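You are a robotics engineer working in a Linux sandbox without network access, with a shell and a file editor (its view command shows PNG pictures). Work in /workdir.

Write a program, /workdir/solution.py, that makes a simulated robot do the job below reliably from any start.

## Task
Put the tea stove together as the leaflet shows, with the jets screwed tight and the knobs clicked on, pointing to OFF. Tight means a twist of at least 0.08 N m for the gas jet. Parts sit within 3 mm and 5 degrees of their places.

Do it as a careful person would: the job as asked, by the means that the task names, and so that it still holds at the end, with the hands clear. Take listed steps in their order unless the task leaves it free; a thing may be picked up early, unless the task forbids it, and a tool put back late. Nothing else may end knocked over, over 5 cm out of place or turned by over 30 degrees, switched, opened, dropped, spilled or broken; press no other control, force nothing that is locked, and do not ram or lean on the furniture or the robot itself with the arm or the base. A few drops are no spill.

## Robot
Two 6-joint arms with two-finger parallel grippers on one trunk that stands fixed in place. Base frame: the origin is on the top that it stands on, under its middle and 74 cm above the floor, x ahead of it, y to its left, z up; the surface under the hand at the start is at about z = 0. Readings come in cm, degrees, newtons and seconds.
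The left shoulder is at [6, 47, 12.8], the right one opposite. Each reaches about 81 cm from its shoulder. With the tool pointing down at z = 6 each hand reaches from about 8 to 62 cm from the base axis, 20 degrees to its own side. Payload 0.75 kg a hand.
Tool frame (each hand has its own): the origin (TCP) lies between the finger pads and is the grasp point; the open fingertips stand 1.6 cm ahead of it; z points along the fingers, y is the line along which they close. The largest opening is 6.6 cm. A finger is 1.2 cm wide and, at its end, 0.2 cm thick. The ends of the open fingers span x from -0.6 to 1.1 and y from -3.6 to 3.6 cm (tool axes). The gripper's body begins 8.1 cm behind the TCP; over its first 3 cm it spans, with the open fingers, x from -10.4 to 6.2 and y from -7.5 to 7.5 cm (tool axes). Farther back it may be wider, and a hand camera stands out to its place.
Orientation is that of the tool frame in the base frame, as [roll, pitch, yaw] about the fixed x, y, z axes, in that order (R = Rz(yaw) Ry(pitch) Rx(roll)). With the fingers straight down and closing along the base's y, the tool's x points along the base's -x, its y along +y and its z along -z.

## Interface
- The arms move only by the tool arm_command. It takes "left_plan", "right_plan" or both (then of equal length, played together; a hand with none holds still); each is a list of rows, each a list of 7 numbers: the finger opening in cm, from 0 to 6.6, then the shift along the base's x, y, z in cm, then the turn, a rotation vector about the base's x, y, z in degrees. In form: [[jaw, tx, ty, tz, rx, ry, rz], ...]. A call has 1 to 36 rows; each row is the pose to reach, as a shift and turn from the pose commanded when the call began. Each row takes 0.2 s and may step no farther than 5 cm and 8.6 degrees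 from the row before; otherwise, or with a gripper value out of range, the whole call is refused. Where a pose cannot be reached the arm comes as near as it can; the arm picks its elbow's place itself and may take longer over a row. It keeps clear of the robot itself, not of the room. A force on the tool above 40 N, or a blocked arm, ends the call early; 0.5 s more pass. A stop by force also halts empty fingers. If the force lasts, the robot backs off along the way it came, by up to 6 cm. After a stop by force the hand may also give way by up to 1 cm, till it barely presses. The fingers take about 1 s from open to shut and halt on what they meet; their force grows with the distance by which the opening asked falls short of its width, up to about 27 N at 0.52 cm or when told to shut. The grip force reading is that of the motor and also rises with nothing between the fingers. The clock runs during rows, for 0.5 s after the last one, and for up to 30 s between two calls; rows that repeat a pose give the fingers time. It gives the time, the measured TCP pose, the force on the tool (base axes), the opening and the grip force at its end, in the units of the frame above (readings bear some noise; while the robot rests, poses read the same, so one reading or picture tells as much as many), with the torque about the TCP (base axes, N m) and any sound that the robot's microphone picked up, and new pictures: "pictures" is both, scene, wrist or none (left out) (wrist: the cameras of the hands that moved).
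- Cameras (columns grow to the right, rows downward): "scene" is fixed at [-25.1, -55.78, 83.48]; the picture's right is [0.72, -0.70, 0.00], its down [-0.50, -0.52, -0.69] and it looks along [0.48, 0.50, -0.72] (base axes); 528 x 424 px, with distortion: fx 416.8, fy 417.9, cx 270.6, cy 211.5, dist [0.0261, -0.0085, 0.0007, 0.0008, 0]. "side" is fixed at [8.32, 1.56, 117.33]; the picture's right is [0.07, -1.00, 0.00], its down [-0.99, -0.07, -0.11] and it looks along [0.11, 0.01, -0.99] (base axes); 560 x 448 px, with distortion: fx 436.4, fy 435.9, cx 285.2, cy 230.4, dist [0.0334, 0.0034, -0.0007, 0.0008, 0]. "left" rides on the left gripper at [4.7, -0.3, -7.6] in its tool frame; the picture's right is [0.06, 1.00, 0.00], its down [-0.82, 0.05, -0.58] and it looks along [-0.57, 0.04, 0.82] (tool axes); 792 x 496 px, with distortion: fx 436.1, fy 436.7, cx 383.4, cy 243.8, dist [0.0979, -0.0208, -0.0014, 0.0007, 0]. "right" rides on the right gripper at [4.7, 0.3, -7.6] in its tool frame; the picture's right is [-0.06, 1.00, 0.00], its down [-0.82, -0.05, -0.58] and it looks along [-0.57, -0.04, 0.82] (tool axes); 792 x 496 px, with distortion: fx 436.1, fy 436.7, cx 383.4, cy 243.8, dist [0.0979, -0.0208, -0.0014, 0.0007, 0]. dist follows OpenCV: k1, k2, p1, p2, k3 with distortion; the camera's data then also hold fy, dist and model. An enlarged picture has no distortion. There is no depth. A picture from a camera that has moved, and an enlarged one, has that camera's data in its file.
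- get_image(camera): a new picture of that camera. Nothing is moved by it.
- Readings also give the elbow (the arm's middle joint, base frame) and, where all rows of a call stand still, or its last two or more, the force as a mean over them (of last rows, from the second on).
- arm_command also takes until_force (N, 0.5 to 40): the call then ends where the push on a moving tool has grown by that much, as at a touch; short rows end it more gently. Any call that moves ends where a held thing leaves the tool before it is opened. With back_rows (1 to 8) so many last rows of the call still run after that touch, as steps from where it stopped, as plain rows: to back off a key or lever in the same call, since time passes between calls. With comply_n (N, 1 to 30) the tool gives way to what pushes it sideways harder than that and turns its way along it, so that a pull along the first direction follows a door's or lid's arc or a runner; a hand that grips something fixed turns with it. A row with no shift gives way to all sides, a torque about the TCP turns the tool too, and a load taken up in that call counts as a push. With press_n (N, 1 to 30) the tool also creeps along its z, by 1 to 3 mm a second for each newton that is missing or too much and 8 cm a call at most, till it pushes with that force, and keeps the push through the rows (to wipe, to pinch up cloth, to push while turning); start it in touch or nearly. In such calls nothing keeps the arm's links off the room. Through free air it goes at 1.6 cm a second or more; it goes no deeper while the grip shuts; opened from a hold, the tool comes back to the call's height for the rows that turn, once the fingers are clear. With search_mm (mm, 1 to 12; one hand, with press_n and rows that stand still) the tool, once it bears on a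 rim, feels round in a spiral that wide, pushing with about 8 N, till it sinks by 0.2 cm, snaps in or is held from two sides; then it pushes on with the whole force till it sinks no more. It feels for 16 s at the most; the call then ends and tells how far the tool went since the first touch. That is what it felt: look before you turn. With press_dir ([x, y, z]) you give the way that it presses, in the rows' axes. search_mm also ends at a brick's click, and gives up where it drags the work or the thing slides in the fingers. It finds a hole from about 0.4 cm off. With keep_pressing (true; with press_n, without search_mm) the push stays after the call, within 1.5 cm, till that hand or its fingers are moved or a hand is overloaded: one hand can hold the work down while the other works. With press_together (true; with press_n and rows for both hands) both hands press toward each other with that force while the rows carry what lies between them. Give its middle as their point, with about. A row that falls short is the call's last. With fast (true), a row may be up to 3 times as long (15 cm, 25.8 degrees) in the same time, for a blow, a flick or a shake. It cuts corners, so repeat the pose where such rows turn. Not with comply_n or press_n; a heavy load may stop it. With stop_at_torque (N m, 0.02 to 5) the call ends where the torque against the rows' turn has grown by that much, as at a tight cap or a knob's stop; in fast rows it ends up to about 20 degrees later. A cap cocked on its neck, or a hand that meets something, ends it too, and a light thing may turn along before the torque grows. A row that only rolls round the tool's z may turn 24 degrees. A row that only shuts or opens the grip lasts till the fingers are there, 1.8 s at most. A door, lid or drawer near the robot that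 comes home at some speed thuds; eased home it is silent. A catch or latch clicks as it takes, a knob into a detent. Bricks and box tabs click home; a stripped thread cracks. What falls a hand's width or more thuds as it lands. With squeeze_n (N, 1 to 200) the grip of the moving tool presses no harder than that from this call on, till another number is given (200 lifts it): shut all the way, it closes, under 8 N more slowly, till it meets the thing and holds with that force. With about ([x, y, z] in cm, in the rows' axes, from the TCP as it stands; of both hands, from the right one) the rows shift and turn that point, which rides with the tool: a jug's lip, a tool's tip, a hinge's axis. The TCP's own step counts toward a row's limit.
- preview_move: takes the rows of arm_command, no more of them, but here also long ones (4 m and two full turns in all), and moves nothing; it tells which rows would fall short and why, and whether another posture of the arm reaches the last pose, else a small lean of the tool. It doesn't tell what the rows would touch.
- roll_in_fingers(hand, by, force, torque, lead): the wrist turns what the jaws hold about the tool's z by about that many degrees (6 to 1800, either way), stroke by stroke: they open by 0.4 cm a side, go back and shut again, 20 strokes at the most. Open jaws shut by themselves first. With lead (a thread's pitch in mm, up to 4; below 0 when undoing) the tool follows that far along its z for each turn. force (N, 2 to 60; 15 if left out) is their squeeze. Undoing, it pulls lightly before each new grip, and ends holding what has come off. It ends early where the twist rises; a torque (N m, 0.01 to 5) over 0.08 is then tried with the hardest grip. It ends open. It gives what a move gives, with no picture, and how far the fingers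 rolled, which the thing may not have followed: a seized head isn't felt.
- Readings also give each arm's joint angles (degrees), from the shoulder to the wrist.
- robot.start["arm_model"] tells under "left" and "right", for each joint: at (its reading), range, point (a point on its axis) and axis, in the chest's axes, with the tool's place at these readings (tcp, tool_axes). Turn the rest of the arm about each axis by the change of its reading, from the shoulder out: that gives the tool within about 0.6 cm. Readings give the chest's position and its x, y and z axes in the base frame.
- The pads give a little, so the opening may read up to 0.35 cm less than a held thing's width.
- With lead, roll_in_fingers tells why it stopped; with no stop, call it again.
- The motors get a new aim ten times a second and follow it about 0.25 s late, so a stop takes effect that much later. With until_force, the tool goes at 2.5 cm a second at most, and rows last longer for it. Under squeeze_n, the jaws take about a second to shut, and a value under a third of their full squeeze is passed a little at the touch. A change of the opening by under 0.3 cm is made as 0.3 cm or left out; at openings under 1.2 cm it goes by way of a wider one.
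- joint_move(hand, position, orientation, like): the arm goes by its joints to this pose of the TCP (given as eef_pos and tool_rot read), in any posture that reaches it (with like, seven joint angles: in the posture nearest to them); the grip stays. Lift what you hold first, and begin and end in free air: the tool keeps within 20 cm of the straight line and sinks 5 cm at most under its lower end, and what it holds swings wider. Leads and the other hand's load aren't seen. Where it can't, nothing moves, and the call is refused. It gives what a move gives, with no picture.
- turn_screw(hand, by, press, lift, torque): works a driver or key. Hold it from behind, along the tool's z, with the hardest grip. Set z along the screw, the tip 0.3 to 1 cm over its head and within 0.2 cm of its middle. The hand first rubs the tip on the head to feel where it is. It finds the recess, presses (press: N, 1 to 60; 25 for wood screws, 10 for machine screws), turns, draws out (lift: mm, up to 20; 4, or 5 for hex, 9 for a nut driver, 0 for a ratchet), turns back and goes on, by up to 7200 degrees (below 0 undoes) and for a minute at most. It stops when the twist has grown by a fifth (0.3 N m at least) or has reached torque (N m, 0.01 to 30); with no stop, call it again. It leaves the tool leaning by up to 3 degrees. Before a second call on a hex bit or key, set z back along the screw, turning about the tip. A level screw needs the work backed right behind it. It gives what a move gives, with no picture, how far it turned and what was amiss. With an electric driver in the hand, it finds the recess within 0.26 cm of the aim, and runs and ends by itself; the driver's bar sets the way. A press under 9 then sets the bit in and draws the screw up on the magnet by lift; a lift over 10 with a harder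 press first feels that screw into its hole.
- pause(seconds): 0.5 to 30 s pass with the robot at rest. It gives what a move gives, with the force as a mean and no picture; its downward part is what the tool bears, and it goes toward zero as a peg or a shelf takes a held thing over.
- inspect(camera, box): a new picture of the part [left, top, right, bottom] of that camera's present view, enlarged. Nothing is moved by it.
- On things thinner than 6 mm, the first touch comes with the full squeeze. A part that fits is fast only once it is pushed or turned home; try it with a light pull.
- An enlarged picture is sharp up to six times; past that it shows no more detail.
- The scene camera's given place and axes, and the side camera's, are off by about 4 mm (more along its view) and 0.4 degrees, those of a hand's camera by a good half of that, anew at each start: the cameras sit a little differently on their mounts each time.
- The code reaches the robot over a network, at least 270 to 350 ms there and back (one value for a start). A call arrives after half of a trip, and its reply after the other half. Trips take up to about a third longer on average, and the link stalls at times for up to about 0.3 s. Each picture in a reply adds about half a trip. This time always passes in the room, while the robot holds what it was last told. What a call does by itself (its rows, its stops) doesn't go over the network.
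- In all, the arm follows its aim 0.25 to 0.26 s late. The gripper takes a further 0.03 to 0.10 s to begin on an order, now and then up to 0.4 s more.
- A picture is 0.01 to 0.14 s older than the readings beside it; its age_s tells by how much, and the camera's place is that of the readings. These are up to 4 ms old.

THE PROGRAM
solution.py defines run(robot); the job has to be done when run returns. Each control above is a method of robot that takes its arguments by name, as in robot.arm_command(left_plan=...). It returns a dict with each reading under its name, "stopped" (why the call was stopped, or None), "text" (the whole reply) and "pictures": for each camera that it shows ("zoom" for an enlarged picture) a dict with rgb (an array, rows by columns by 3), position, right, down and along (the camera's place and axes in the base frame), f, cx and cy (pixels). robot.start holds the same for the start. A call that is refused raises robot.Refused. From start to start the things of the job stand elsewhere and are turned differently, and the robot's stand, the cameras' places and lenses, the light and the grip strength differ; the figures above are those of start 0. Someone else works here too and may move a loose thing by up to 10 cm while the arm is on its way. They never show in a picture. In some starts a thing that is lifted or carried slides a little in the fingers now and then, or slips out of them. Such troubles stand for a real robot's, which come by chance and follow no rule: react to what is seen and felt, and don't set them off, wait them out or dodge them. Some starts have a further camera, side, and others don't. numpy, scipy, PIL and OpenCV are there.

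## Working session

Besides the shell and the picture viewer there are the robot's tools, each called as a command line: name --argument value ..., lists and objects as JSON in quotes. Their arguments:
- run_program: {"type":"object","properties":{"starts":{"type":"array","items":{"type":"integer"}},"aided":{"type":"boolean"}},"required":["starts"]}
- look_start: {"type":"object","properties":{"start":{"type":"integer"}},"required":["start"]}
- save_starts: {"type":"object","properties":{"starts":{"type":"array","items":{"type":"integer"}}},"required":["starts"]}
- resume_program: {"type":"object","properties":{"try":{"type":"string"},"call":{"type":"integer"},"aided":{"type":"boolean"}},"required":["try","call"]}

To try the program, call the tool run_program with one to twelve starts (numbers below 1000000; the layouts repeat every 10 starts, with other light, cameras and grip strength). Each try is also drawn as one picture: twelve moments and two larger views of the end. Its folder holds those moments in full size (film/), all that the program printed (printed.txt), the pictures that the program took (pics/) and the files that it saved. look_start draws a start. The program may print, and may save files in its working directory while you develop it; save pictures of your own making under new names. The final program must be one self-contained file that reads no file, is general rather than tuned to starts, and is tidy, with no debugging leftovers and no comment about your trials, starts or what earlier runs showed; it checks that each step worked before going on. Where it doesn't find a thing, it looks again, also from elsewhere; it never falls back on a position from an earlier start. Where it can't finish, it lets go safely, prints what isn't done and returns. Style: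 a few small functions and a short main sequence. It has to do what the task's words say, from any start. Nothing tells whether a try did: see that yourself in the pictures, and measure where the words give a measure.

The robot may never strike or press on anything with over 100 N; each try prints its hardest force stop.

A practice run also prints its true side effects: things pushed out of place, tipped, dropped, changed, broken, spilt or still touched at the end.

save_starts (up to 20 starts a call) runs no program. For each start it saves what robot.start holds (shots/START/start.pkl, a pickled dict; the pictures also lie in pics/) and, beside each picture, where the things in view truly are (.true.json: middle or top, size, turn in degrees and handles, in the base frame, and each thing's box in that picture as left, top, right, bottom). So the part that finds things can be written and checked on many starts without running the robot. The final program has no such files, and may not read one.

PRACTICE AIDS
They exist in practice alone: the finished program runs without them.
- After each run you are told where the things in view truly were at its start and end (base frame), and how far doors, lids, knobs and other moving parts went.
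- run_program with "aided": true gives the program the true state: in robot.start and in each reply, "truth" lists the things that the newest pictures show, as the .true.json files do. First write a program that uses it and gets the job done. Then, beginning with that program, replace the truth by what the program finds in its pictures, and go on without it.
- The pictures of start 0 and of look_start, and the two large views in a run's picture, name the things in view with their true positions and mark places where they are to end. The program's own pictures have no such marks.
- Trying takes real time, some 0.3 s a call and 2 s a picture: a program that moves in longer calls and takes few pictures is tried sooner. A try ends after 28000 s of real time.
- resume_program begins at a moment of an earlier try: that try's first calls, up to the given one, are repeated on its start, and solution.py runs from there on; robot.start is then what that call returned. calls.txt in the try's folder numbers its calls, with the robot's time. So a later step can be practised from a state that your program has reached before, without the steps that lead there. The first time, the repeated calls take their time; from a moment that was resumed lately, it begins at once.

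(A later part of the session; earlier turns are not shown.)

View /workdir/v/m.png

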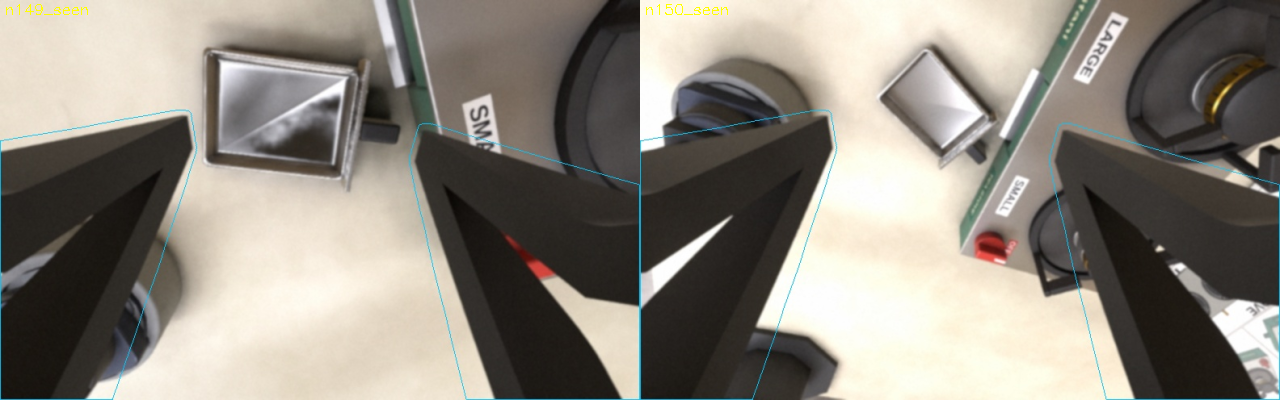

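```bash
cd /workdir; ls; wc -l src/*.py dev/hooks1.py; cat build.sh; ls runs | tail -20
```

```text
__pycache__
build.sh
dev
mont.py
nn.sh
pics
runs
shots
solution.py
src
src_v0
src_v1
start0
states.sh
v
   96 src/10_geometry.py
  155 src/20_shapes.py
  279 src/30_vision.py
  225 src/40_arm.py
   29 src/50_calib.py
  152 src/60_bench.py
  221 src/70_skills.py
   90 dev/hooks1.py
 1247 total
#!/bin/bash
# usage: build.sh [dev files...]
cd /workdir; cat src/[1-8]*.py > /tmp/lib.py; cp /tmp/lib.py dev/lib.py
if [ $# -eq 0 ]; then cat /tmp/lib.py src/90_main.py > solution.py; else cat /tmp/lib.py "$@" > solution.py; fi
python3 -m py_compile solution.py
014_start1
015_start1
016_start1
017_start1
018_start1
019_start1
020_start1
021_start1
021_start4
022_start1
022_start4
023_start1
024_start1
025_start10
025_start12
025_start13
025_start14
025_start15
025_start16
026_start15
```

```bash
cd /workdir; cat src/10_geometry.py src/20_shapes.py
```

```text
"""Put the tea stove together, step by step as its leaflet shows.

Everything is located by fitting the outlines of simple 3-D shapes to the edges in pictures.
Each arm first learns its true kinematics by looking at the stove. Each part is then picked up,
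measured in the fingers, steered to its seat under the hand camera, and checked there.
Lengths are in cm and angles in degrees; a pose is a 4 x 4 matrix in the base frame.
"""
import copy
import itertools
from dataclasses import dataclass

import cv2
import numpy as np
from numpy.linalg import inv, norm
from scipy.optimize import least_squares
from scipy.spatial.transform import Rotation


class Trouble(Exception):
    """A step did not work."""


# ---------------------------------------------------------------- geometry

DOWN = np.array([0, 0, -1.0])


def pose(shift=(0, 0, 0), turn=(0, 0, 0)):
    """The pose with this position and rotation vector."""
    result = np.eye(4)
    result[:3, :3] = cv2.Rodrigues(np.radians(np.array(turn, float)))[0]
    result[:3, 3] = shift
    return result


def flat(x, y, z=0.0, yaw=0.0):
    return pose((x, y, z), (0, 0, yaw))


def moved(frame, points):
    return np.asarray(points) @ frame[:3, :3].T + frame[:3, 3]


def turn_of(frame):
    return Rotation.from_matrix(frame[:3, :3]).as_rotvec(degrees=True)


def gap(start, goal):
    """Shift and turn, in base axes, that lead from one pose to another."""
    return np.r_[goal[:3, 3] - start[:3, 3], turn_of(goal @ inv(start))]


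def shifted(frame, step):
    """The pose after a shift and a turn about its own origin, both in base axes."""
    result = pose(turn=step[3:] if len(step) > 3 else (0, 0, 0)) @ frame
    result[:3, 3] = frame[:3, 3] + step[:3]
    return result


def raised(frame, height):
    return pose((0, 0, height)) @ frame


def apart(first, second):
    """The level distance between two poses."""
    return norm(first[:2, 3] - second[:2, 3])


def heading(vector):
    return np.degrees(np.arctan2(vector[1], vector[0]))


def tilt_of(frame):
    return np.degrees(np.arccos(np.clip(frame[2, 2], -1, 1)))


def wrapped(angle, period=360):
    return (angle + period / 2) % period - period / 2


def hand_pose(place, yaw, lean=0.0):
    """Fingers down, with the camera looking towards yaw; lean swings the fingers that way too."""
    return flat(*place, yaw) @ pose(turn=(0, 180 - lean, 0))


def box(xs, ys, zs):
    return np.array(list(itertools.product(xs, ys, zs)), float)


def lathe(*profile, at=(0, 0), sides=48):
    """Points of a solid of revolution, from (radius, height) pairs."""
    a = np.linspace(0, 2 * np.pi, sides, endpoint=False)
    return np.vstack([np.c_[at[0] + r * np.cos(a), at[1] + r * np.sin(a), np.full(sides, z)]
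                      for r, z in profile])


# ---------------------------------------------------------------- shapes
# A shape is a list of convex pieces (points, contrast, solid). Contrast names what the inside
# has more of than the outside. Solid pieces merge into one outline; the others are markings.

CONTRASTS = {"dark": (-.33, -.33, -.33), "light": (.33, .33, .33), "red": (1, -1, 0),
             "brass": (.5, .5, -1), "any": (0, 0, 0)}
TOP, PLATE = 5.0, 5.52  # heights of the stove's top and of its drip plates
BURNERS = {"large": (2.4, 8.5), "small": (2.4, -8.5)}
SPINDLES = {"large": (-7.6, 14), "small": (-7.6, -14)}
FINGERTIP = 1.68


def stove_shape():
    pieces = [(box((-10.04, 10.04), (-17.06, 17.06), (TOP - .22, TOP - .03)), "any", False)]
    for size, side in (("large", 1), ("small", -1)):
        burner, spindle = BURNERS[size], SPINDLES[size]
        pieces += [
            (lathe((6.12, TOP), (6.12, TOP + .2), (5.83, PLATE), at=burner), "dark", False),
            (lathe((2.35, PLATE + .51), at=burner), "light", False),
            (lathe((.29, PLATE), (.29, PLATE + .6), (.17, PLATE + .8), at=burner, sides=16), "brass", False),
            (lathe((.28, TOP), (.28, TOP + 1.1), (.18, TOP + 1.2), at=spindle, sides=16), "brass", False),
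            (box((-5.5, -4.5), (12.8 * side, 15.2 * side), [TOP + .02]), "red", False),
            (box((-8.7, -7.3), (5 * side, 10 * side), [TOP + .02]), "light", False)]
    return pieces


def support_shape():
    ring = lathe((6.25, 0), (6.25, .8), (7, 0), (7, .8)).reshape(4, 48, 3)
    pieces = [np.roll(ring, -k, axis=1)[:, :3].reshape(-1, 3) for k in range(0, 48, 2)]
    for turn in range(0, 360, 90):
        pieces += [moved(flat(0, 0, 0, turn), box(xs, (-.36, .36), (low, 6.58)))
                   for xs, low in (((6.33, 6.97), .1), ((3.33, 6.9), 5.3))]
    return [(points, "dark", True) for points in pieces]


def fingers(opening):
    """The shape of the fingers in the tool's frame."""
    y = opening / 2 - .05
    hull = np.vstack([box((-.15, .9), (y, y + .25), [1.7]), box((-2.7, 2.3), (y + .3, y + 2.7), [-4.5])])
    slide = box((-2, 2.3), (y + 2, y + 4.3), (-4.2, -6))
    return [(points * (1, side, 1), "dark", True) for points in (hull, slide) for side in (1, -1)]


def hand_points(opening):
    """Points over the fingers and the camera's line of sight, and over the rail, camera and housings."""
    hull, _, slide, _ = (points for points, _, _ in fingers(opening))
    finger = np.vstack([*np.linspace(*np.split(hull, 2), 6), slide[::2]])
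    body = [box((-2, 2), np.linspace(-7.7, 7.7, 9), [-7.1]), box([5.2], (-1, 1), [-7.2]), box([6.3], (-1, 1), [-8.4]),
            box((-10.4, -8), (-2.3, 0, 2.3), [-9.5]), box([-11.5], (-2.3, 2.3), (-12, -14)),
            box((-4, 4), (-3, 3), (-12, -16, -21))]
    return np.vstack([finger, finger * (1, -1, 1), np.linspace((1.5, 0, -2.5), (4, 0, -6.5), 4)]), np.vstack(body)


def lowest(shape, frame):
    return min(moved(frame, points)[:, 2].min() for points, _, _ in shape)


STOVE = stove_shape()
STOVE_BODY = [(box((-10.9, 10.1), (-17.1, 17.1), (0, TOP + .3)), "any", True)]


# ---------------------------------------------------------------- parts

@dataclass(eq=False)
class Kind:
    """A kind of part, in a frame with its origin at the foot and z up."""
    name: str
    shape: list
    bulk: list     # upright cylinders (x, y, top, radius) that contain it
    cue: tuple     # to spot it: a map, its ring there, a ring round that, and the height at which it shows
    turns: int     # how often it looks the same in a full turn
    width: float   # between the fingers
    entry: float   # how deep it goes into its seat
    seating: list  # tool poses in which it can be put into its seat
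    carrying: list  # further tool poses, for moving it about the table

    @property
    def points(self):
        return np.vstack([points for points, _, solid in self.shape if solid])

    def span(self, hold):
        """How wide it is between the fingers; a lying jet can be taken by its ends too."""
        return self.points[:, 2].max() if abs(hold[2, 1]) > .7 else self.width

    def opening(self, hold=np.eye(4)):
        return min(self.span(hold) + 1.5, 6.6)

    @property
    def spins(self):
        return np.array([flat(0, 0, 0, 360 * k / self.turns) for k in range(self.turns)])


@dataclass(eq=False)
class Part:
    kind: Kind
    pose: np.ndarray
    quality: float = 1.0

    @property
    def middle(self):
        points = self.kind.points
        return moved(self.pose, (points.min(axis=0) + points.max(axis=0)) / 2)


def grasps(point, depth, leans, yaws=(0,), ahead=.3):
    """Tool poses with a point between the pads, depth behind the fingertips."""
    return [hand_pose(point, yaw, lean) @ pose((-ahead, 0, depth - FINGERTIP + .005 * -abs(lean)))
            for lean in leans for yaw in yaws]


def lying(x, y, yaw):
    """The pose of a jet that lies on its side, with its tip towards yaw."""
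    return flat(x, y, .8, yaw) @ pose((-1.15, 0, 0), (0, 90, 0))


def round_kind(name, shape, radius, top, cue, entry, hold, depth):
    return Kind(name, shape, [(0, 0, top, radius)], cue, 24, 2 * radius, entry,
                grasps((0, 0, hold), depth, (0, 12, 24)), grasps((0, 0, hold), depth, (-20, 35, 45)))


def crown_kind(size, r, depth):
    shape = [(lathe((1.56, 0), (1.68, .12), (1.68, .8)), "brass", True),
             (lathe((r - .08, .8), (r, .88), (r, 1.9), (r - .1, 2)), "brass", True), (lathe((1.24, 2)), "any", False)]
    return round_kind(size + " flame crown", shape, r, 2, ("brass", 1.3, r, r + 1, r + 2, 1.6), .8, 1.35, depth)


def cap_kind(size, r):
    shape = [(lathe((1, 0), (1.14, .6), sides=16), "dark", True), (lathe((r, .6), (r, 1.5), (r - .45, 1.8)), "dark", True)]
    return round_kind(size + " burner cap", shape, r, 1.8, ("dark", 0, r - .2, r + 1, r + 2, 1.1), .6, 1.1, .5)


JET = Kind("gas jet", [(lathe((.73, 0), (.8, .07), (.8, 2), (.37, 2.31), sides=24), "brass", True)],
           [(0, 0, 2.3, 1), (0, 0, .8, 1)], ("brass", 0, .8, 1.9, 2.7, .8), 24, 1.6, .75,
           grasps((0, 0, 1.55), .7, (0, 4), ahead=.05),
           grasps((0, 0, 1.25), .6, (48, -42))
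           + [inv(lying(0, 0, 0)) @ tool for tool in grasps((0, 0, .8), .5, (0, 25), range(0, 360, 90))])
CUP = round_kind("mixer cup", [(lathe((1.64, 0), (1.79, .15), (2.35, 1.3), (2.35, 2.9), (2.27, 3)), "any", True),
                               (lathe((1.86, 2.95)), "any", False), (lathe((.95, 2.13)), "any", False)],
                 2.35, 3, ("edges", .6, 2.4, 3.8, 4.8, 2.3), .5, 2, .9)
CROWNS = {"large": crown_kind("large", 2.92, .8), "small": crown_kind("small", 2.22, .55)}
CAPS = {"large": cap_kind("large", 2.8), "small": cap_kind("small", 2.15)}
SUPPORT = Kind("pan support", support_shape(),
               [(0, 0, .8, 7)] + [(r * x, r * y, 6.6, .6) for r in (3.8, 5.1, 6.4) for x, y in ((1, 0), (0, 1), (-1, 0), (0, -1))],
               ("dark", 6.3, 6.9, 7.7, 8.7, .4), 4, .72, .5,
               grasps((-4.6, 0, 5.9), 1, (0, 15, 28)), grasps((-4.6, 0, 5.9), 1, [-15]))
KNOB = Kind("gas knob", [(lathe((1.67, 0), (1.67, 1.2)), "red", True), (box((-1.62, 1.62), (-.57, .57), (1.2, 2.58)), "red", True),
                         (box((.41, 1.64), (-.16, .16), [2.61]), "light", False)],
            [(0, 0, 2.6, 1.7)], ("red", 0, 1.5, 2.6, 3.4, 1.2), 1, 1.18, 1.2,
            grasps((0, 0, 1.9), .62, [0], (0, 180)), grasps((0, 0, 1.9), .5, (-20, 20, 35, 46), (0, 180)))
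PAN = Kind("spill pan", [(box((0, 9.05), (-3.29, 3.29), (0, 1.8)), "any", True), (box((-.31, 0), (-4, 4), (0, 2.6)), "any", True),
                         (box((-2.73, -.31), (-.55, .55), (.3, 2.5)), "dark", True)],
           [(x, y, 2.6, 1.9) for x in (1, 4.5, 7.7) for y in (-2.2, 2.2)] + [(-1.5, 0, 2.6, 1.3)],
           ("dark", 0, .7, 2.2, 3, 1.6), 1, 1.1, 9.05,
           grasps((-1.7, 0, 1.5), .8, (15, 25)), grasps((-1.7, 0, 1.5), .8, (0, -15), (0, 180)))
KINDS = [SUPPORT, *CAPS.values(), *CROWNS.values(), KNOB, JET, PAN, CUP]
```

```bash
cd /workdir; cat src/30_vision.py
```

```text
# ---------------------------------------------------------------- pictures

class View:
    """A picture with its camera, and a mask of what is hidden behind other things."""

    def __init__(self, picture, camera=None):
        self.rgb = cv2.GaussianBlur(picture["rgb"].astype(np.float32), (0, 0), .8)
        self.camera = given_camera(picture) if camera is None else camera
        self.focal = np.array([picture["f"], picture.get("fy", picture["f"])])
        self.centre = np.array([picture["cx"], picture["cy"]])
        self.lens = picture.get("dist", np.zeros(5))
        self.hidden = np.zeros(self.rgb.shape[:2], np.uint8)
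        self.fields = {}

    def rays(self, points):
        local = moved(inv(self.camera), points)
        return local[..., :2] / np.maximum(local[..., 2:], .5)

    def pixels(self, points):
        x, y = np.moveaxis(self.rays(points), -1, 0)
        k1, k2, p1, p2, _ = self.lens
        r2 = np.minimum(x * x + y * y, 2)
        gain = 1 + r2 * (k1 + k2 * r2)
        bend = np.stack([2 * p1 * x * y + p2 * (r2 + 2 * x * x), p1 * (r2 + 2 * y * y) + 2 * p2 * x * y], -1)
        return (np.stack([x * gain, y * gain], -1) + np.clip(bend, -.02, .02)) * self.focal + self.centre

    def covered(self, pixels, mask):
        """Which pixels lie in the mask or outside the picture."""
        u, v = np.moveaxis(np.rint(pixels).astype(int), -1, 0)
        rows, columns = mask.shape
        outside = (u < 3) | (v < 3) | (u > columns - 4) | (v > rows - 4)
        return outside | (mask[np.clip(v, 0, rows - 1), np.clip(u, 0, columns - 1)] > 0)

    def outline(self, points, spacing):
        """Evenly spaced points round the outline of a convex piece, and the outline's direction."""
        rays = self.rays(points).astype(np.float32)
        order = cv2.convexHull(rays, returnPoints=False)[:, 0]
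        after = np.roll(order, -1)
        lengths = norm(rays[after] - rays[order], axis=1) * self.focal[0] + 1e-9
        ends = np.cumsum(lengths)
        count = int(np.clip(ends[-1] / spacing, 10, 500))
        marks = (np.arange(count) + .5) / count * ends[-1]
        k = np.searchsorted(ends, marks)
        sides = points[after[k]] - points[order[k]]
        return points[after[k]] - sides * ((ends[k] - marks) / lengths[k])[:, None], sides

    def paint(self, mask, points, margin=0):
        rays = self.rays(points).astype(np.float32)
        hull = points[cv2.convexHull(rays, returnPoints=False)[:, 0]]
        dense = np.linspace(hull, np.roll(hull, -1, 0), 1 if len(points) > 30 else 12, False, axis=1)
        polygon = np.rint(np.clip(self.pixels(dense.reshape(-1, 3)), -2e4, 2e4)).astype(np.int32)
        cv2.fillPoly(mask, [polygon], 1)
        if margin:
            cv2.polylines(mask, [polygon], True, 1, 2 * margin)

    def without(self, things, margin=4):
        """A copy of the view in which these (shape, pose) pairs hide what lies behind them."""
        view = copy.copy(self)
        view.hidden, view.fields = self.hidden.copy(), {}
        for shape, frame in things:
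            for points, _, solid in shape:
                if solid and moved(inv(self.camera) @ frame, points)[:, 2].max() > 1:
                    view.paint(view.hidden, moved(frame, points), margin)
        return view

    def edge_points(self, shape, frame, spacing=6):
        """Where a shape's edges should show: points, pixels, outward normals, contrasts, and the share in sight."""
        body = np.zeros_like(self.hidden)
        found = []
        for points, contrast, solid in shape:
            points = moved(frame, points)
            if solid:
                self.paint(body, points)
            rim, sides = self.outline(points, spacing)
            found.append(np.c_[rim, sides, np.tile([*CONTRASTS[contrast], solid], (len(rim), 1))])
        rim, sides, contrasts, solid = np.split(np.vstack(found), [3, 6, 9], axis=1)
        pixels = self.pixels(rim)
        along = self.pixels(rim + 1e-3 * sides) - pixels
        normals = along[:, ::-1] * (1, -1) / (norm(along, axis=1, keepdims=True) + 1e-12)
        inner = (solid[:, 0] > 0) & ~self.covered(pixels + 2.5 * normals, 1 - body)
        keep = ~inner & ~self.covered(pixels, self.hidden) & (moved(inv(self.camera), rim)[:, 2] > 1)
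        return rim[keep], pixels[keep], normals[keep], contrasts[keep], keep.sum() / max(1, (~inner).sum())

    def sample(self, pixels):
        return cv2.remap(self.rgb, pixels.astype(np.float32), None, cv2.INTER_LINEAR,
                         borderMode=cv2.BORDER_REPLICATE)

    def nearest_edges(self, pixels, normals, contrasts, reach):
        """For each edge point, the best fitting edge along its normal, and a weight for it."""
        steps = np.arange(-reach - 1.5, reach + 1.6, .5)
        lines = pixels[:, None] + normals[:, None] * steps[:, None]
        sideways = 1.5 * normals[:, None, ::-1] * (1, -1)
        profile = (self.sample(lines - sideways) + self.sample(lines) + self.sample(lines + sideways)) / 3
        drop = profile[:, :-4] - profile[:, 4:]
        strength = np.where(contrasts.any(axis=1)[:, None], np.einsum("nsc,nc->ns", drop, contrasts),
                            norm(drop, axis=2) / 1.7)
        before, here, after, steps = strength[:, :-2], strength[:, 1:-1], strength[:, 2:], steps[3:-3]
        score = ((here >= before) & (here > after)) * np.sqrt(np.maximum(here, 0)) * np.exp(-.5 * (steps / reach) ** 2)
        best = np.arange(len(pixels)), score.argmax(axis=1)
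        curve = np.minimum((before - 2 * here + after)[best], -1e-6)
        offsets = steps[best[1]] + .25 * np.clip((before - after)[best] / curve, -1, 1)
        return pixels + normals * offsets[:, None], np.clip((here[best] - 2) / 5, 0, 1) * (score[best] > 0)

    def slopes(self, contrast, reach):
        """The directions in which a contrast grows, as near unit vectors at edges, with a border of reach."""
        if (contrast, reach) not in self.fields:
            blur = np.clip(reach / 25, 1.2, 2.5)
            smooth = cv2.GaussianBlur(self.rgb @ np.float32(contrast if any(contrast) else CONTRASTS["light"]), (0, 0), blur)
            field = np.dstack([cv2.Scharr(smooth, -1, 1, 0), cv2.Scharr(smooth, -1, 0, 1)]) / 32
            field[cv2.dilate(self.hidden, np.ones((7, 7))) > 0] = 0
            field /= norm(field, axis=2, keepdims=True) + 3 / blur
            self.fields[contrast, reach] = np.pad(field, ((reach, reach), (reach, reach), (0, 0)))
        return self.fields[contrast, reach]

    def on_level(self, points, height):
        """Where the rays from the camera through these points meet a level plane."""
        eye = self.camera[:3, 3]
        return eye + (points - eye) * (height - eye[2]) / (points[..., 2:] - eye[2])

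    def from_above(self, middle, reach, cell):
        """The square of a level plane round middle, redrawn as a view from far above."""
        steps = np.arange(-reach, reach + cell / 2, cell)
        grid = np.dstack([*np.meshgrid(steps, -steps), np.zeros((len(steps),) * 2)]) + middle
        pixels = self.pixels(grid)
        picture = {"rgb": self.sample(pixels), "f": 1e3 / cell, "cx": reach / cell, "cy": reach / cell}
        view = View(picture, pose(np.add(middle, (0, 0, 1e3)), (180, 0, 0)))
        view.hidden[self.covered(pixels, self.hidden) | ((grid - self.camera[:3, 3]) @ self.camera[:3, 2] < 1)] = 1
        return view, grid


def given_camera(picture):
    axes = np.array([picture["right"], picture["down"], picture["along"]]).T
    return pose(picture["position"], Rotation.from_matrix(axes).as_rotvec(degrees=True))


class Fit:
    """The pose near a guess at which a shape's outline lies on the edges in a view.

    spread says how far it may shift and turn, in the axes of pivot (by default its own);
    reaches say how far to look for edges, in pixels, round by round.
    share tells how much of the outline is in sight, count how many points that makes, quality
    how much of that lies on edges; weight is the inverse covariance.
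    """

    def __init__(self, view, shape, guess, spread, reaches=(12, 8, 5, 3, 2), pivot=None):
        pivot = guess if pivot is None else pivot
        prior = np.diag(1 / np.maximum(spread, 1e-4) ** 2)
        self.pose, self.quality, self.closeness, self.count, self.weight = guess, 0.0, 0.0, 0, prior
        change = np.zeros(6)

        def placed(values):
            return pivot @ pose(values[:3], values[3:]) @ inv(pivot) @ guess

        def misses(values):
            return ((view.pixels(moved(placed(values), rim)) - edges) * normals).sum(axis=1)

        for reach in reaches:
            rim, pixels, normals, contrasts, self.share = view.edge_points(shape, self.pose)
            if len(rim) < 6:
                self.quality, self.closeness, self.count = 0.0, 0.0, 0
                return
            rim = moved(inv(self.pose), rim)
            edges, trust = view.nearest_edges(pixels, normals, contrasts, reach)
            miss = misses(change)
            slope = np.array([misses(change + 1e-3 * axis) - miss for axis in np.eye(6)]).T * 1e3
            for scale in np.maximum(np.array([.7, .4, .3, .2, .2]) * reach, .8):
                weights = trust / (1 + (miss / scale) ** 2) ** 2 / scale ** 2
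                self.weight = slope.T @ (slope * weights[:, None]) + prior
                step = -np.linalg.solve(self.weight, slope.T @ (weights * miss) + prior @ change)
                change, miss = change + step, miss + slope @ step
            self.pose, self.count = placed(change), len(miss)
            self.quality = float(np.mean(trust * (abs(miss) < 1.5)))
            self.closeness = float(np.mean(trust / (1 + miss ** 2)))


def slid(view, shape, guess, reach):
    """How well the guess can be laid on the edges by a shift of up to reach pixels, and the pose then."""
    _, pixels, normals, contrasts, _ = view.edge_points(shape, guess, 5 if reach < 30 else 9)
    size = 2 * reach + 1
    score = np.zeros((size, size), np.float32)
    for contrast in np.unique(contrasts, axis=0):
        field = view.slopes(tuple(contrast), reach)
        these = (contrasts == contrast).all(axis=1)
        for (u, v), normal in zip(np.rint(pixels[these]).astype(int), normals[these].astype(np.float32)):
            match = -field[v:v + size, u:u + size] @ normal
            match = np.maximum(match, 0) if contrast.any() else abs(match)
            score += match * match * match
    if not score.any():
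        return 0, guess
    down, right = np.array(np.unravel_index(score.argmax(), score.shape)) - reach
    depth = (guess[:3, 3] - view.camera[:3, 3]) @ view.camera[:3, 2]
    shift = view.camera[:3, :2] @ (np.array([right, down]) / view.focal * depth)
    return score.max() / (len(pixels) + 5), shifted(guess, shift)


def find_stove(view):
    """The best fit of the stove in a view."""
    above, _ = view.from_above((38, 0, TOP + .3), 45, .25)
    fits = []
    for yaw in sorted(range(-24, 25, 4), key=abs):
        guess = slid(above, STOVE, flat(38, 0, 0, yaw), 100)[1]
        fits.append(Fit(view, STOVE, guess, (2, 2, .5, .4, .4, 4), (6, 4, 3, 2, 2)))
        if fits[-1].quality > .7:
            break
    return max(fits, key=lambda fit: fit.quality * min(fit.count, 100))


def cue_maps(above):
    """For a view of the table from above: how red, brassy, dark and rich in edges each spot is."""
    seen = above.hidden == 0
    red, green, blue = np.moveaxis(above.rgb + 10, 2, 0)
    bright = (red + green + blue) / 3
    coarse = np.where(seen, bright, np.percentile(bright[seen], 60))[::4, ::4]
    table = cv2.resize(cv2.medianBlur(np.clip(coarse, 0, 255).astype(np.uint8), 21), bright.shape).astype(np.float32)
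    redness, yellowness = (red - green) / (red + green), (green - blue) / (green + blue)
    maps = {"red": (redness - np.median(redness[seen]) - .1 - np.maximum(yellowness - .25, 0)) / .15,
            "brass": (yellowness - np.median(yellowness[seen]) - .1) / .15,
            "dark": (.65 - bright / table) / .2,
            "edges": (abs(cv2.Laplacian(np.log(bright), -1)) - .005) / .03}
    maps = {name: np.clip(values, 0, 1).astype(np.float32) for name, values in maps.items()}
    maps["dark"] *= 1 - np.maximum(maps["red"], maps["brass"])
    return maps


def ring_mean(values, seen, inner, outer, cell):
    """The mean of a map over the seen part of a ring round each cell, and the share that is seen."""
    n = int(outer / cell) + 1
    radius = np.hypot(*np.mgrid[-n:n + 1, -n:n + 1]) * cell
    kernel = ((radius >= inner) & (radius <= outer)).astype(np.float32)
    share = cv2.filter2D(seen.astype(np.float32), -1, kernel / kernel.sum())
    return cv2.filter2D(values * seen, -1, kernel / kernel.sum()) / np.maximum(share, 1e-3), share


def fit_resting(view, kind, guess, reaches=(8, 5, 3, 2)):
    """Fit a part that rests on a level surface."""
    return Fit(view, kind.shape, guess, (1, 1, .15, .3, .3, 10), reaches, flat(*moved(guess, (0, 0, 1))))


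def reversed_jet(frame):
    return frame @ pose((0, 0, 2.3), (180, 0, 0))


def fit_spotted(view, kind, x, y):
    """Fit a part on the table, near the place where its cue showed, however it is turned."""
    if kind is JET:
        guesses = [lying(x, y, yaw) for yaw in range(0, 180, 15)] + [flat(x, y)]
    elif kind is PAN:
        guesses = [flat(x, y, 0, yaw) @ flat(1.5, 0) for yaw in range(0, 360, 6)]
    else:
        guesses = [flat(x, y, 0, yaw) for yaw in range(0, 360 // kind.turns, 6 if kind is SUPPORT else 15)]
    reach = int(view.focal[0] / norm(view.camera[:3, 3] - (x, y, 0)) * .8) + 1
    ranked = sorted((slid(view, kind.shape, guess, reach) for guess in guesses), key=lambda pair: -pair[0])
    guesses = [guess for _, guess in ranked[:3]]
    if kind is JET:
        guesses += [reversed_jet(guess) for guess in guesses]
    return max((fit_resting(view, kind, guess, (5, 3, 2, 2)) for guess in guesses), key=lambda fit: fit.closeness)


def spot_parts(view, kinds):
    """The parts that rest on the table in plain sight."""
    ahead = view.camera[:3, 3] + 20 * view.camera[:3, 2]
    above, grid = view.from_above((*ahead[:2], 1.2), 34, .2)
    if (above.hidden == 0).sum() < 500:
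        return []
    maps, found = cue_maps(above), []
    for kind in kinds:
        name, *rings, height = kind.cue
        seen = above.without([(part.kind.shape, part.pose) for part in found if part.quality > .85]).hidden == 0
        inside, share = ring_mean(maps[name], seen, *rings[:2], .2)
        score = (inside - ring_mean(maps[name], seen, *rings[2:], .2)[0]) * (share > .55)
        for _ in range(4):
            peak = np.unravel_index(score.argmax(), score.shape)
            if score[peak] < .25:
                break
            score[norm(grid - grid[peak], axis=2) < 2.2] = 0
            fit = fit_spotted(view, kind, *view.on_level(grid[peak], height)[:2])
            if fit.quality > .66 and fit.share > .6 and abs(lowest(kind.shape, fit.pose)) < .5:
                found.append(Part(kind, fit.pose, fit.quality * fit.share ** .5))
    return found
```

```bash
cd /workdir; cat src/40_arm.py src/50_calib.py
```

```text
# ---------------------------------------------------------------- arms

class Arm:
    """One arm. Poses going in and out are true ones: the readings, corrected by calibration."""

    JOINTS = [0, 1, 3, 4, 5, 6]
    ROLL_STIFFNESS, ROLL_FRICTION = .12, .04  # of the last joint, in N m a degree and in N m
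    ERROR_SPREAD = np.array([4] * 6 + [.25] * 3 + [.3] * 3 + [1] * 3 + [1] * 3)

    def __init__(self, robot, name):
        self.robot, self.name, self.side = robot, name, 1 if name == "left" else -1
        start, model = robot.start, robot.start["arm_model"][name]
        self.home, self.limits, points, axes = (np.array(model[key], float)[self.JOINTS]
                                                for key in ("at", "range", "point", "axis"))
        self.points, self.axes = points + start["chest position"], axes / norm(axes, axis=1, keepdims=True)
        self.home_tool = pose(np.add(model["tcp"], start["chest position"]),
                              Rotation.from_matrix(np.array(model["tool_axes"]).T).as_rotvec(degrees=True))
        self.shoulder = self.points[1]
        self.errors, self.sightings, self.mount = np.zeros(18), [], np.eye(4)
        self.read(start)
        self.mount = inv(self.chain(self.joints)[0]) @ given_camera(start["pictures"][name])
        self.jaw = self.opening
        self.aim, self.lead = self.joints.copy(), np.zeros(6)
        self.held, self.rest = None, hand_pose(self.shoulder + (21, 0, 17), 0)

    def chain(self, joints):
        """The tool's pose as the motors reckon it, its Jacobian, and where the joints are."""
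        frame, axes, points = np.eye(4), [], []
        for axis, point, angle in zip(self.axes, self.points, joints - self.home):
            axes.append(frame[:3, :3] @ axis)
            points.append(moved(frame, point))
            turn = pose(turn=axis * angle)
            turn[:3, 3] = point - turn[:3, :3] @ point
            frame = frame @ turn
        tool = frame @ self.home_tool
        return tool, np.c_[np.radians(np.cross(axes, tool[:3, 3] - np.array(points))), axes].T, points

    def solve(self, tool, joints):
        """The joints near the given ones that reach a pose, and by how much they miss it."""
        for _ in range(30):
            reached, jacobian, _ = self.chain(joints)
            miss = gap(reached, tool)
            if norm(miss) < 2e-3:
                break
            step = np.linalg.solve(jacobian.T @ jacobian + 1e-4 * np.eye(6), jacobian.T @ miss)
            joints = joints + step * min(1, 25 / (abs(step).max() + 1e-9))
        return joints, norm(miss)

    def true_poses(self, joints, errors=None):
        """Tool and camera, given the errors of joint zeros, camera mount and base."""
        e = self.errors if errors is None else errors
        tool = pose(e[12:15], e[15:]) @ self.chain(joints + e[:6])[0]
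        return tool, tool @ self.mount @ pose(e[6:9], e[9:12])

    def joints_for(self, tool, near):
        joints, miss = self.solve(inv(pose(self.errors[12:15], self.errors[15:])) @ tool, near + self.errors[:6])
        return joints - self.errors[:6], miss

    def read(self, reply):
        turn = Rotation.from_euler("xyz", reply[self.name + "_tool_rot"], degrees=True).as_rotvec(degrees=True)
        rough = np.array(reply[self.name + "_joint angles"], float)[self.JOINTS]
        joints, miss = self.solve(pose(reply[self.name + "_eef_pos"], turn), rough)
        self.joints = joints if miss < .01 and abs(joints - rough).max() < 1.5 else rough
        self.tool, self.camera = self.true_poses(self.joints)
        self.opening, self.force = reply[self.name + "_width"], np.array(reply[self.name + "_wrist_force"])
        self.reply = reply

    def play(self, joints):
        """How far each joint's aim has to lead the joint before friction lets it turn."""
        reach = 30.6 * np.sin(np.radians(joints[1] + 11)) + 30 * np.sin(np.radians(joints[1] + joints[2]))
        return np.array([.04, .1 + .013 * reach, .42, .2, .18, .03])

    def send(self, aims, rest=0, **options):
        """One call that leads the motors' aims through these joint angles."""
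        start = self.chain(self.aim)[0]
        rows = [[float(self.jaw), *map(float, gap(start, self.chain(aim)[0]))] for aim in aims]
        try:
            self.read(self.robot.arm_command(**{self.name + "_plan": rows + rows[-1:] * rest}, **options))
        except self.robot.Refused as refusal:
            raise Trouble(f"a move of the {self.name} arm was refused: {refusal}") from refusal
        self.aim = aims[-1]
        if self.reply["stopped"]:
            self.aim, self.lead = self.joints.copy(), np.zeros(6)
            if "torque grew" not in self.reply["stopped"]:
                raise Trouble(f"the {self.name} arm stopped: {self.reply['stopped']}")

    def follow(self, tools):
        """Go through these poses, one a row, taking up each joint's play where it turns back."""
        joints, aims = self.joints, []
        bias = self.aim - self.joints - self.lead
        for tool in tools:
            before, (joints, miss) = joints, self.joints_for(tool, joints)
            if miss > .3 or joints[2] < 15:  # beyond the stretched arm
                joints = before
            self.lead = np.clip(self.lead + 4 * (joints - before), -self.play(joints), self.play(joints))
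            aims.append(joints + bias + self.lead)
        for first in range(0, len(aims), 22):
            self.send(aims[first:first + 22])

    def line(self, goal, pace=1.5):
        step = gap(self.tool, goal)
        count = int(max(norm(step[:3]) / pace, norm(step[3:]) / 4)) + 1
        self.follow([shifted(self.tool, step * k / count) for k in range(1, count + 1)])

    def nudge(self, goal):
        """One small step to a pose, which lets a slight error of turn be."""
        step, joints, lead, aim = gap(self.tool, goal), self.joints, self.lead, self.aim
        step[3:] -= np.clip(step[3:], -.6, .6)
        self.follow([shifted(self.tool, step)])
        turned, play = self.joints - joints, self.play(joints)
        lead = lead + self.aim - aim - turned
        self.lead = np.clip(np.where((abs(turned) > .1) & (turned * lead > 0), np.sign(turned), lead), -play, play)

    def settle(self, goal, tolerance=.08):
        self.line(goal)
        for _ in range(6):
            if (abs(gap(self.tool, goal)) * (1, 1, .5, .05, .05, .05)).max() < tolerance:
                break
            self.nudge(goal)

    def advance(self, goal, way=DOWN, force=8, snug=0.0, beyond=0.0):
        """Step along a way to a pose or beyond, until something pushes back or snaps in; tell how far is left.

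        Over the last stretch, where a part is snug in its seat, the seat steers it.
        """
        left, pushes, slack = gap(self.tool, goal)[:3] @ way, [], self.aim - self.joints
        for _ in range(70):
            step = min(np.clip((left - snug) / 3, .15, .4), left + beyond)
            if step < .05:
                break
            self.nudge(shifted(self.tool, way * step) if snug and left < snug else shifted(goal, way * (step - left)))
            left = gap(self.tool, goal)[:3] @ way
            push = -self.force @ way - (np.median(pushes[-4:]) if pushes else -self.force @ way)
            if push > force or "snap" in self.reply["text"]:
                self.send([self.joints + slack])
                break
            if len(pushes) < 2 or push < 2 and left > snug:
                pushes.append(-self.force @ way)
                slack = self.aim - self.joints
        return left

    def roll(self, angle, pace, **options):
        """Turn the last joint alone, by pace degrees a row."""
        self.send(np.linspace(self.aim, np.r_[self.aim[:5], angle], int(abs(angle - self.aim[5]) / pace) + 2)[1:], **options)

    def twist(self, torque):
        """Turn clockwise as far as the wrist goes; tell whether what is held stood firm against the torque."""
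        while self.joints[5] > -150:
            self.roll(-155, 12, stop_at_torque=torque)
            self.roll(self.joints[5] - 1.5 * torque / self.ROLL_STIFFNESS - .5, 2)
            NOTE("twist", self.joints[5], self.joints[5] - self.aim[5])
            if (self.joints[5] - self.aim[5]) * self.ROLL_STIFFNESS > torque + self.ROLL_FRICTION:
                return True
        return False

    def grip(self, opening):
        self.jaw = opening
        self.send([self.aim], rest=2)

    def polar(self, tool):
        """Bearing and distance from the shoulder, height, yaw against the bearing, and lean."""
        out = tool[:2, 3] - self.shoulder[:2]
        yaw = heading(tool[:2, 1]) - 90
        lean = turn_of(inv(hand_pose((0, 0, 0), yaw)) @ tool)
        return np.r_[heading(out), norm(out), tool[2, 3], wrapped(yaw - heading(out)), lean]

    def from_polar(self, values):
        bearing, distance, height, yaw = values[:4]
        place = self.shoulder[:2] + distance * flat(0, 0, 0, bearing)[:2, 0]
        return hand_pose((*place, height), bearing + yaw) @ pose(turn=values[4:])

    def arc(self, start, end):
        """Poses that lead round the shoulder from one polar pose to another, easing in and out."""
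        change = end - start
        length = norm([np.radians(change[0]) * max(start[1], end[1]), change[1], change[2]])
        turn = max(abs(change[0] + change[3]), abs(change[3])) + norm(change[4:])
        count = int(max(length / 2.4, turn / 4.8)) + 2
        ease = np.cumsum(np.minimum(1, np.minimum(np.arange(count) + 1, count - np.arange(count)) / 3))
        return [self.from_polar(start + change * share) for share in ease / ease[-1]]

    def swing(self, goal):
        self.follow(self.arc(self.polar(self.tool), self.polar(goal)))

    def strain(self, tools):
        """How awkward each of these poses is: without end where it is out of reach or at a joint's limit."""
        across, along = tools[..., :3, 1], tools[..., :3, 2]
        wrist = tools[..., :3, 3] - 20 * along - self.shoulder
        span, out = norm(wrist, axis=-1), norm(wrist[..., :2], axis=-1)
        outward = wrist * (1, 1, 0) / out[..., None]
        slope = (np.arctan2(wrist[..., 2], out) - np.arccos(np.minimum(span / 60.6, 1)))[..., None]
        forearm = outward * np.cos(slope) - DOWN * np.sin(slope)
        hinge = np.cross(forearm, along)
        bend = (hinge * np.cross(outward, DOWN)).sum(axis=-1)
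        roll = np.degrees(np.arccos(np.clip((hinge * across).sum(axis=-1) / (norm(hinge, axis=-1) + 1e-9), -1, 1)))
        able = (span < 60.1) & (out > 13) & (bend > .2) & ((forearm * along).sum(axis=-1) > -.5) & (roll < 160)
        return np.where(able, (roll / 110) ** 2 + (span / 55) ** 16 + (16 / out) ** 4 + 2 * (1 - bend) ** 2, np.inf)

    def aimed(self, target, yaw, lean, distance):
        """The pose in which the camera looks at a target from a distance, with yaw against the bearing."""
        tool = hand_pose((0, 0, 0), heading(target[:2] - self.shoulder[:2]) + yaw, lean)
        return shifted(tool, target - moved(tool @ self.mount, np.array([0, -.22, 1]) * distance))

    def look(self, rest=1):
        self.send([self.aim], rest=rest, pictures="wrist")
        return View(self.reply["pictures"][self.name], self.camera).without([(fingers(self.opening), self.tool)], 5)

    def learn(self, stove, fit):
        """Refit the arm's errors, given one more fit of the stove made about the tool's pose."""
        camera = stove @ inv(fit.pose) @ self.camera
        spread = 4 * inv(fit.weight) + np.diag([.04] * 3 + [.08] * 3) ** 2
        self.sightings.append((self.joints, camera, np.linalg.cholesky(inv(spread)).T))

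        def misses(errors):
            rows = [errors / self.ERROR_SPREAD]
            for joints, seen, whiten in self.sightings:
                tool, expected = self.true_poses(joints, errors)
                off = inv(tool) @ seen @ inv(expected) @ tool
                rows.append(whiten @ np.r_[off[:3, 3], turn_of(off)])
            return np.concatenate(rows)

        self.errors = least_squares(misses, self.errors, loss="soft_l1", f_scale=2, x_scale=self.ERROR_SPREAD,
                                    diff_step=None, ftol=1e-4).x
        self.read(self.reply)




def sight_stove(arm, view, stove, doubt):
    """Fit the stove in a hand's view; doubt is how many degrees the hand may be off."""
    spread = np.array([.3] * 3 + [1] * 3) * doubt
    if doubt < 1:
        return Fit(view, STOVE, stove, spread, (12, 8, 5, 3, 2), arm.tool)
    fits = []
    for turn in (0, 3, -3, 6, -6):
        guess = slid(view, STOVE, shifted(stove, np.r_[0, 0, 0, 0, 0, turn]), 70)[1]
        fits.append(Fit(view, STOVE, guess, spread, (20, 14, 9, 6, 4, 3, 2), arm.tool))
        if fits[-1].quality > .8:
            break
    return max(fits, key=lambda fit: fit.quality)


def calibrate(arm, stove):
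    """Learn the arm's errors from views of the stove in many postures."""
    for side, yaw, lean, distance in ((3, 0, 0, 33), (3, 70, 0, 28), (3, 0, 35, 42), (7, -70, 0, 28), (7, -50, 25, 24),
                                      (7, 0, -15, 25), (7, 50, 25, 24), (9, 0, 0, 18)):
        goal = arm.aimed(moved(stove, (0, side * arm.side, TOP)), yaw, lean, distance)
        inward = (arm.shoulder - goal[:3, 3]) * (1, 1, 0)
        drawn = [shifted(goal, inward * share) for share in np.arange(0, .4, .03)]
        arm.swing(drawn[np.isfinite(arm.strain(np.array(drawn))).argmax()])
        fit = sight_stove(arm, arm.look(), stove, 5 if len(arm.sightings) < 3 else 1.5)
        if fit.quality > .65 and fit.count > 100:
            arm.learn(stove, fit)
    if len(arm.sightings) < 5:
        raise Trouble(f"the {arm.name} hand cannot see the stove well enough")
```

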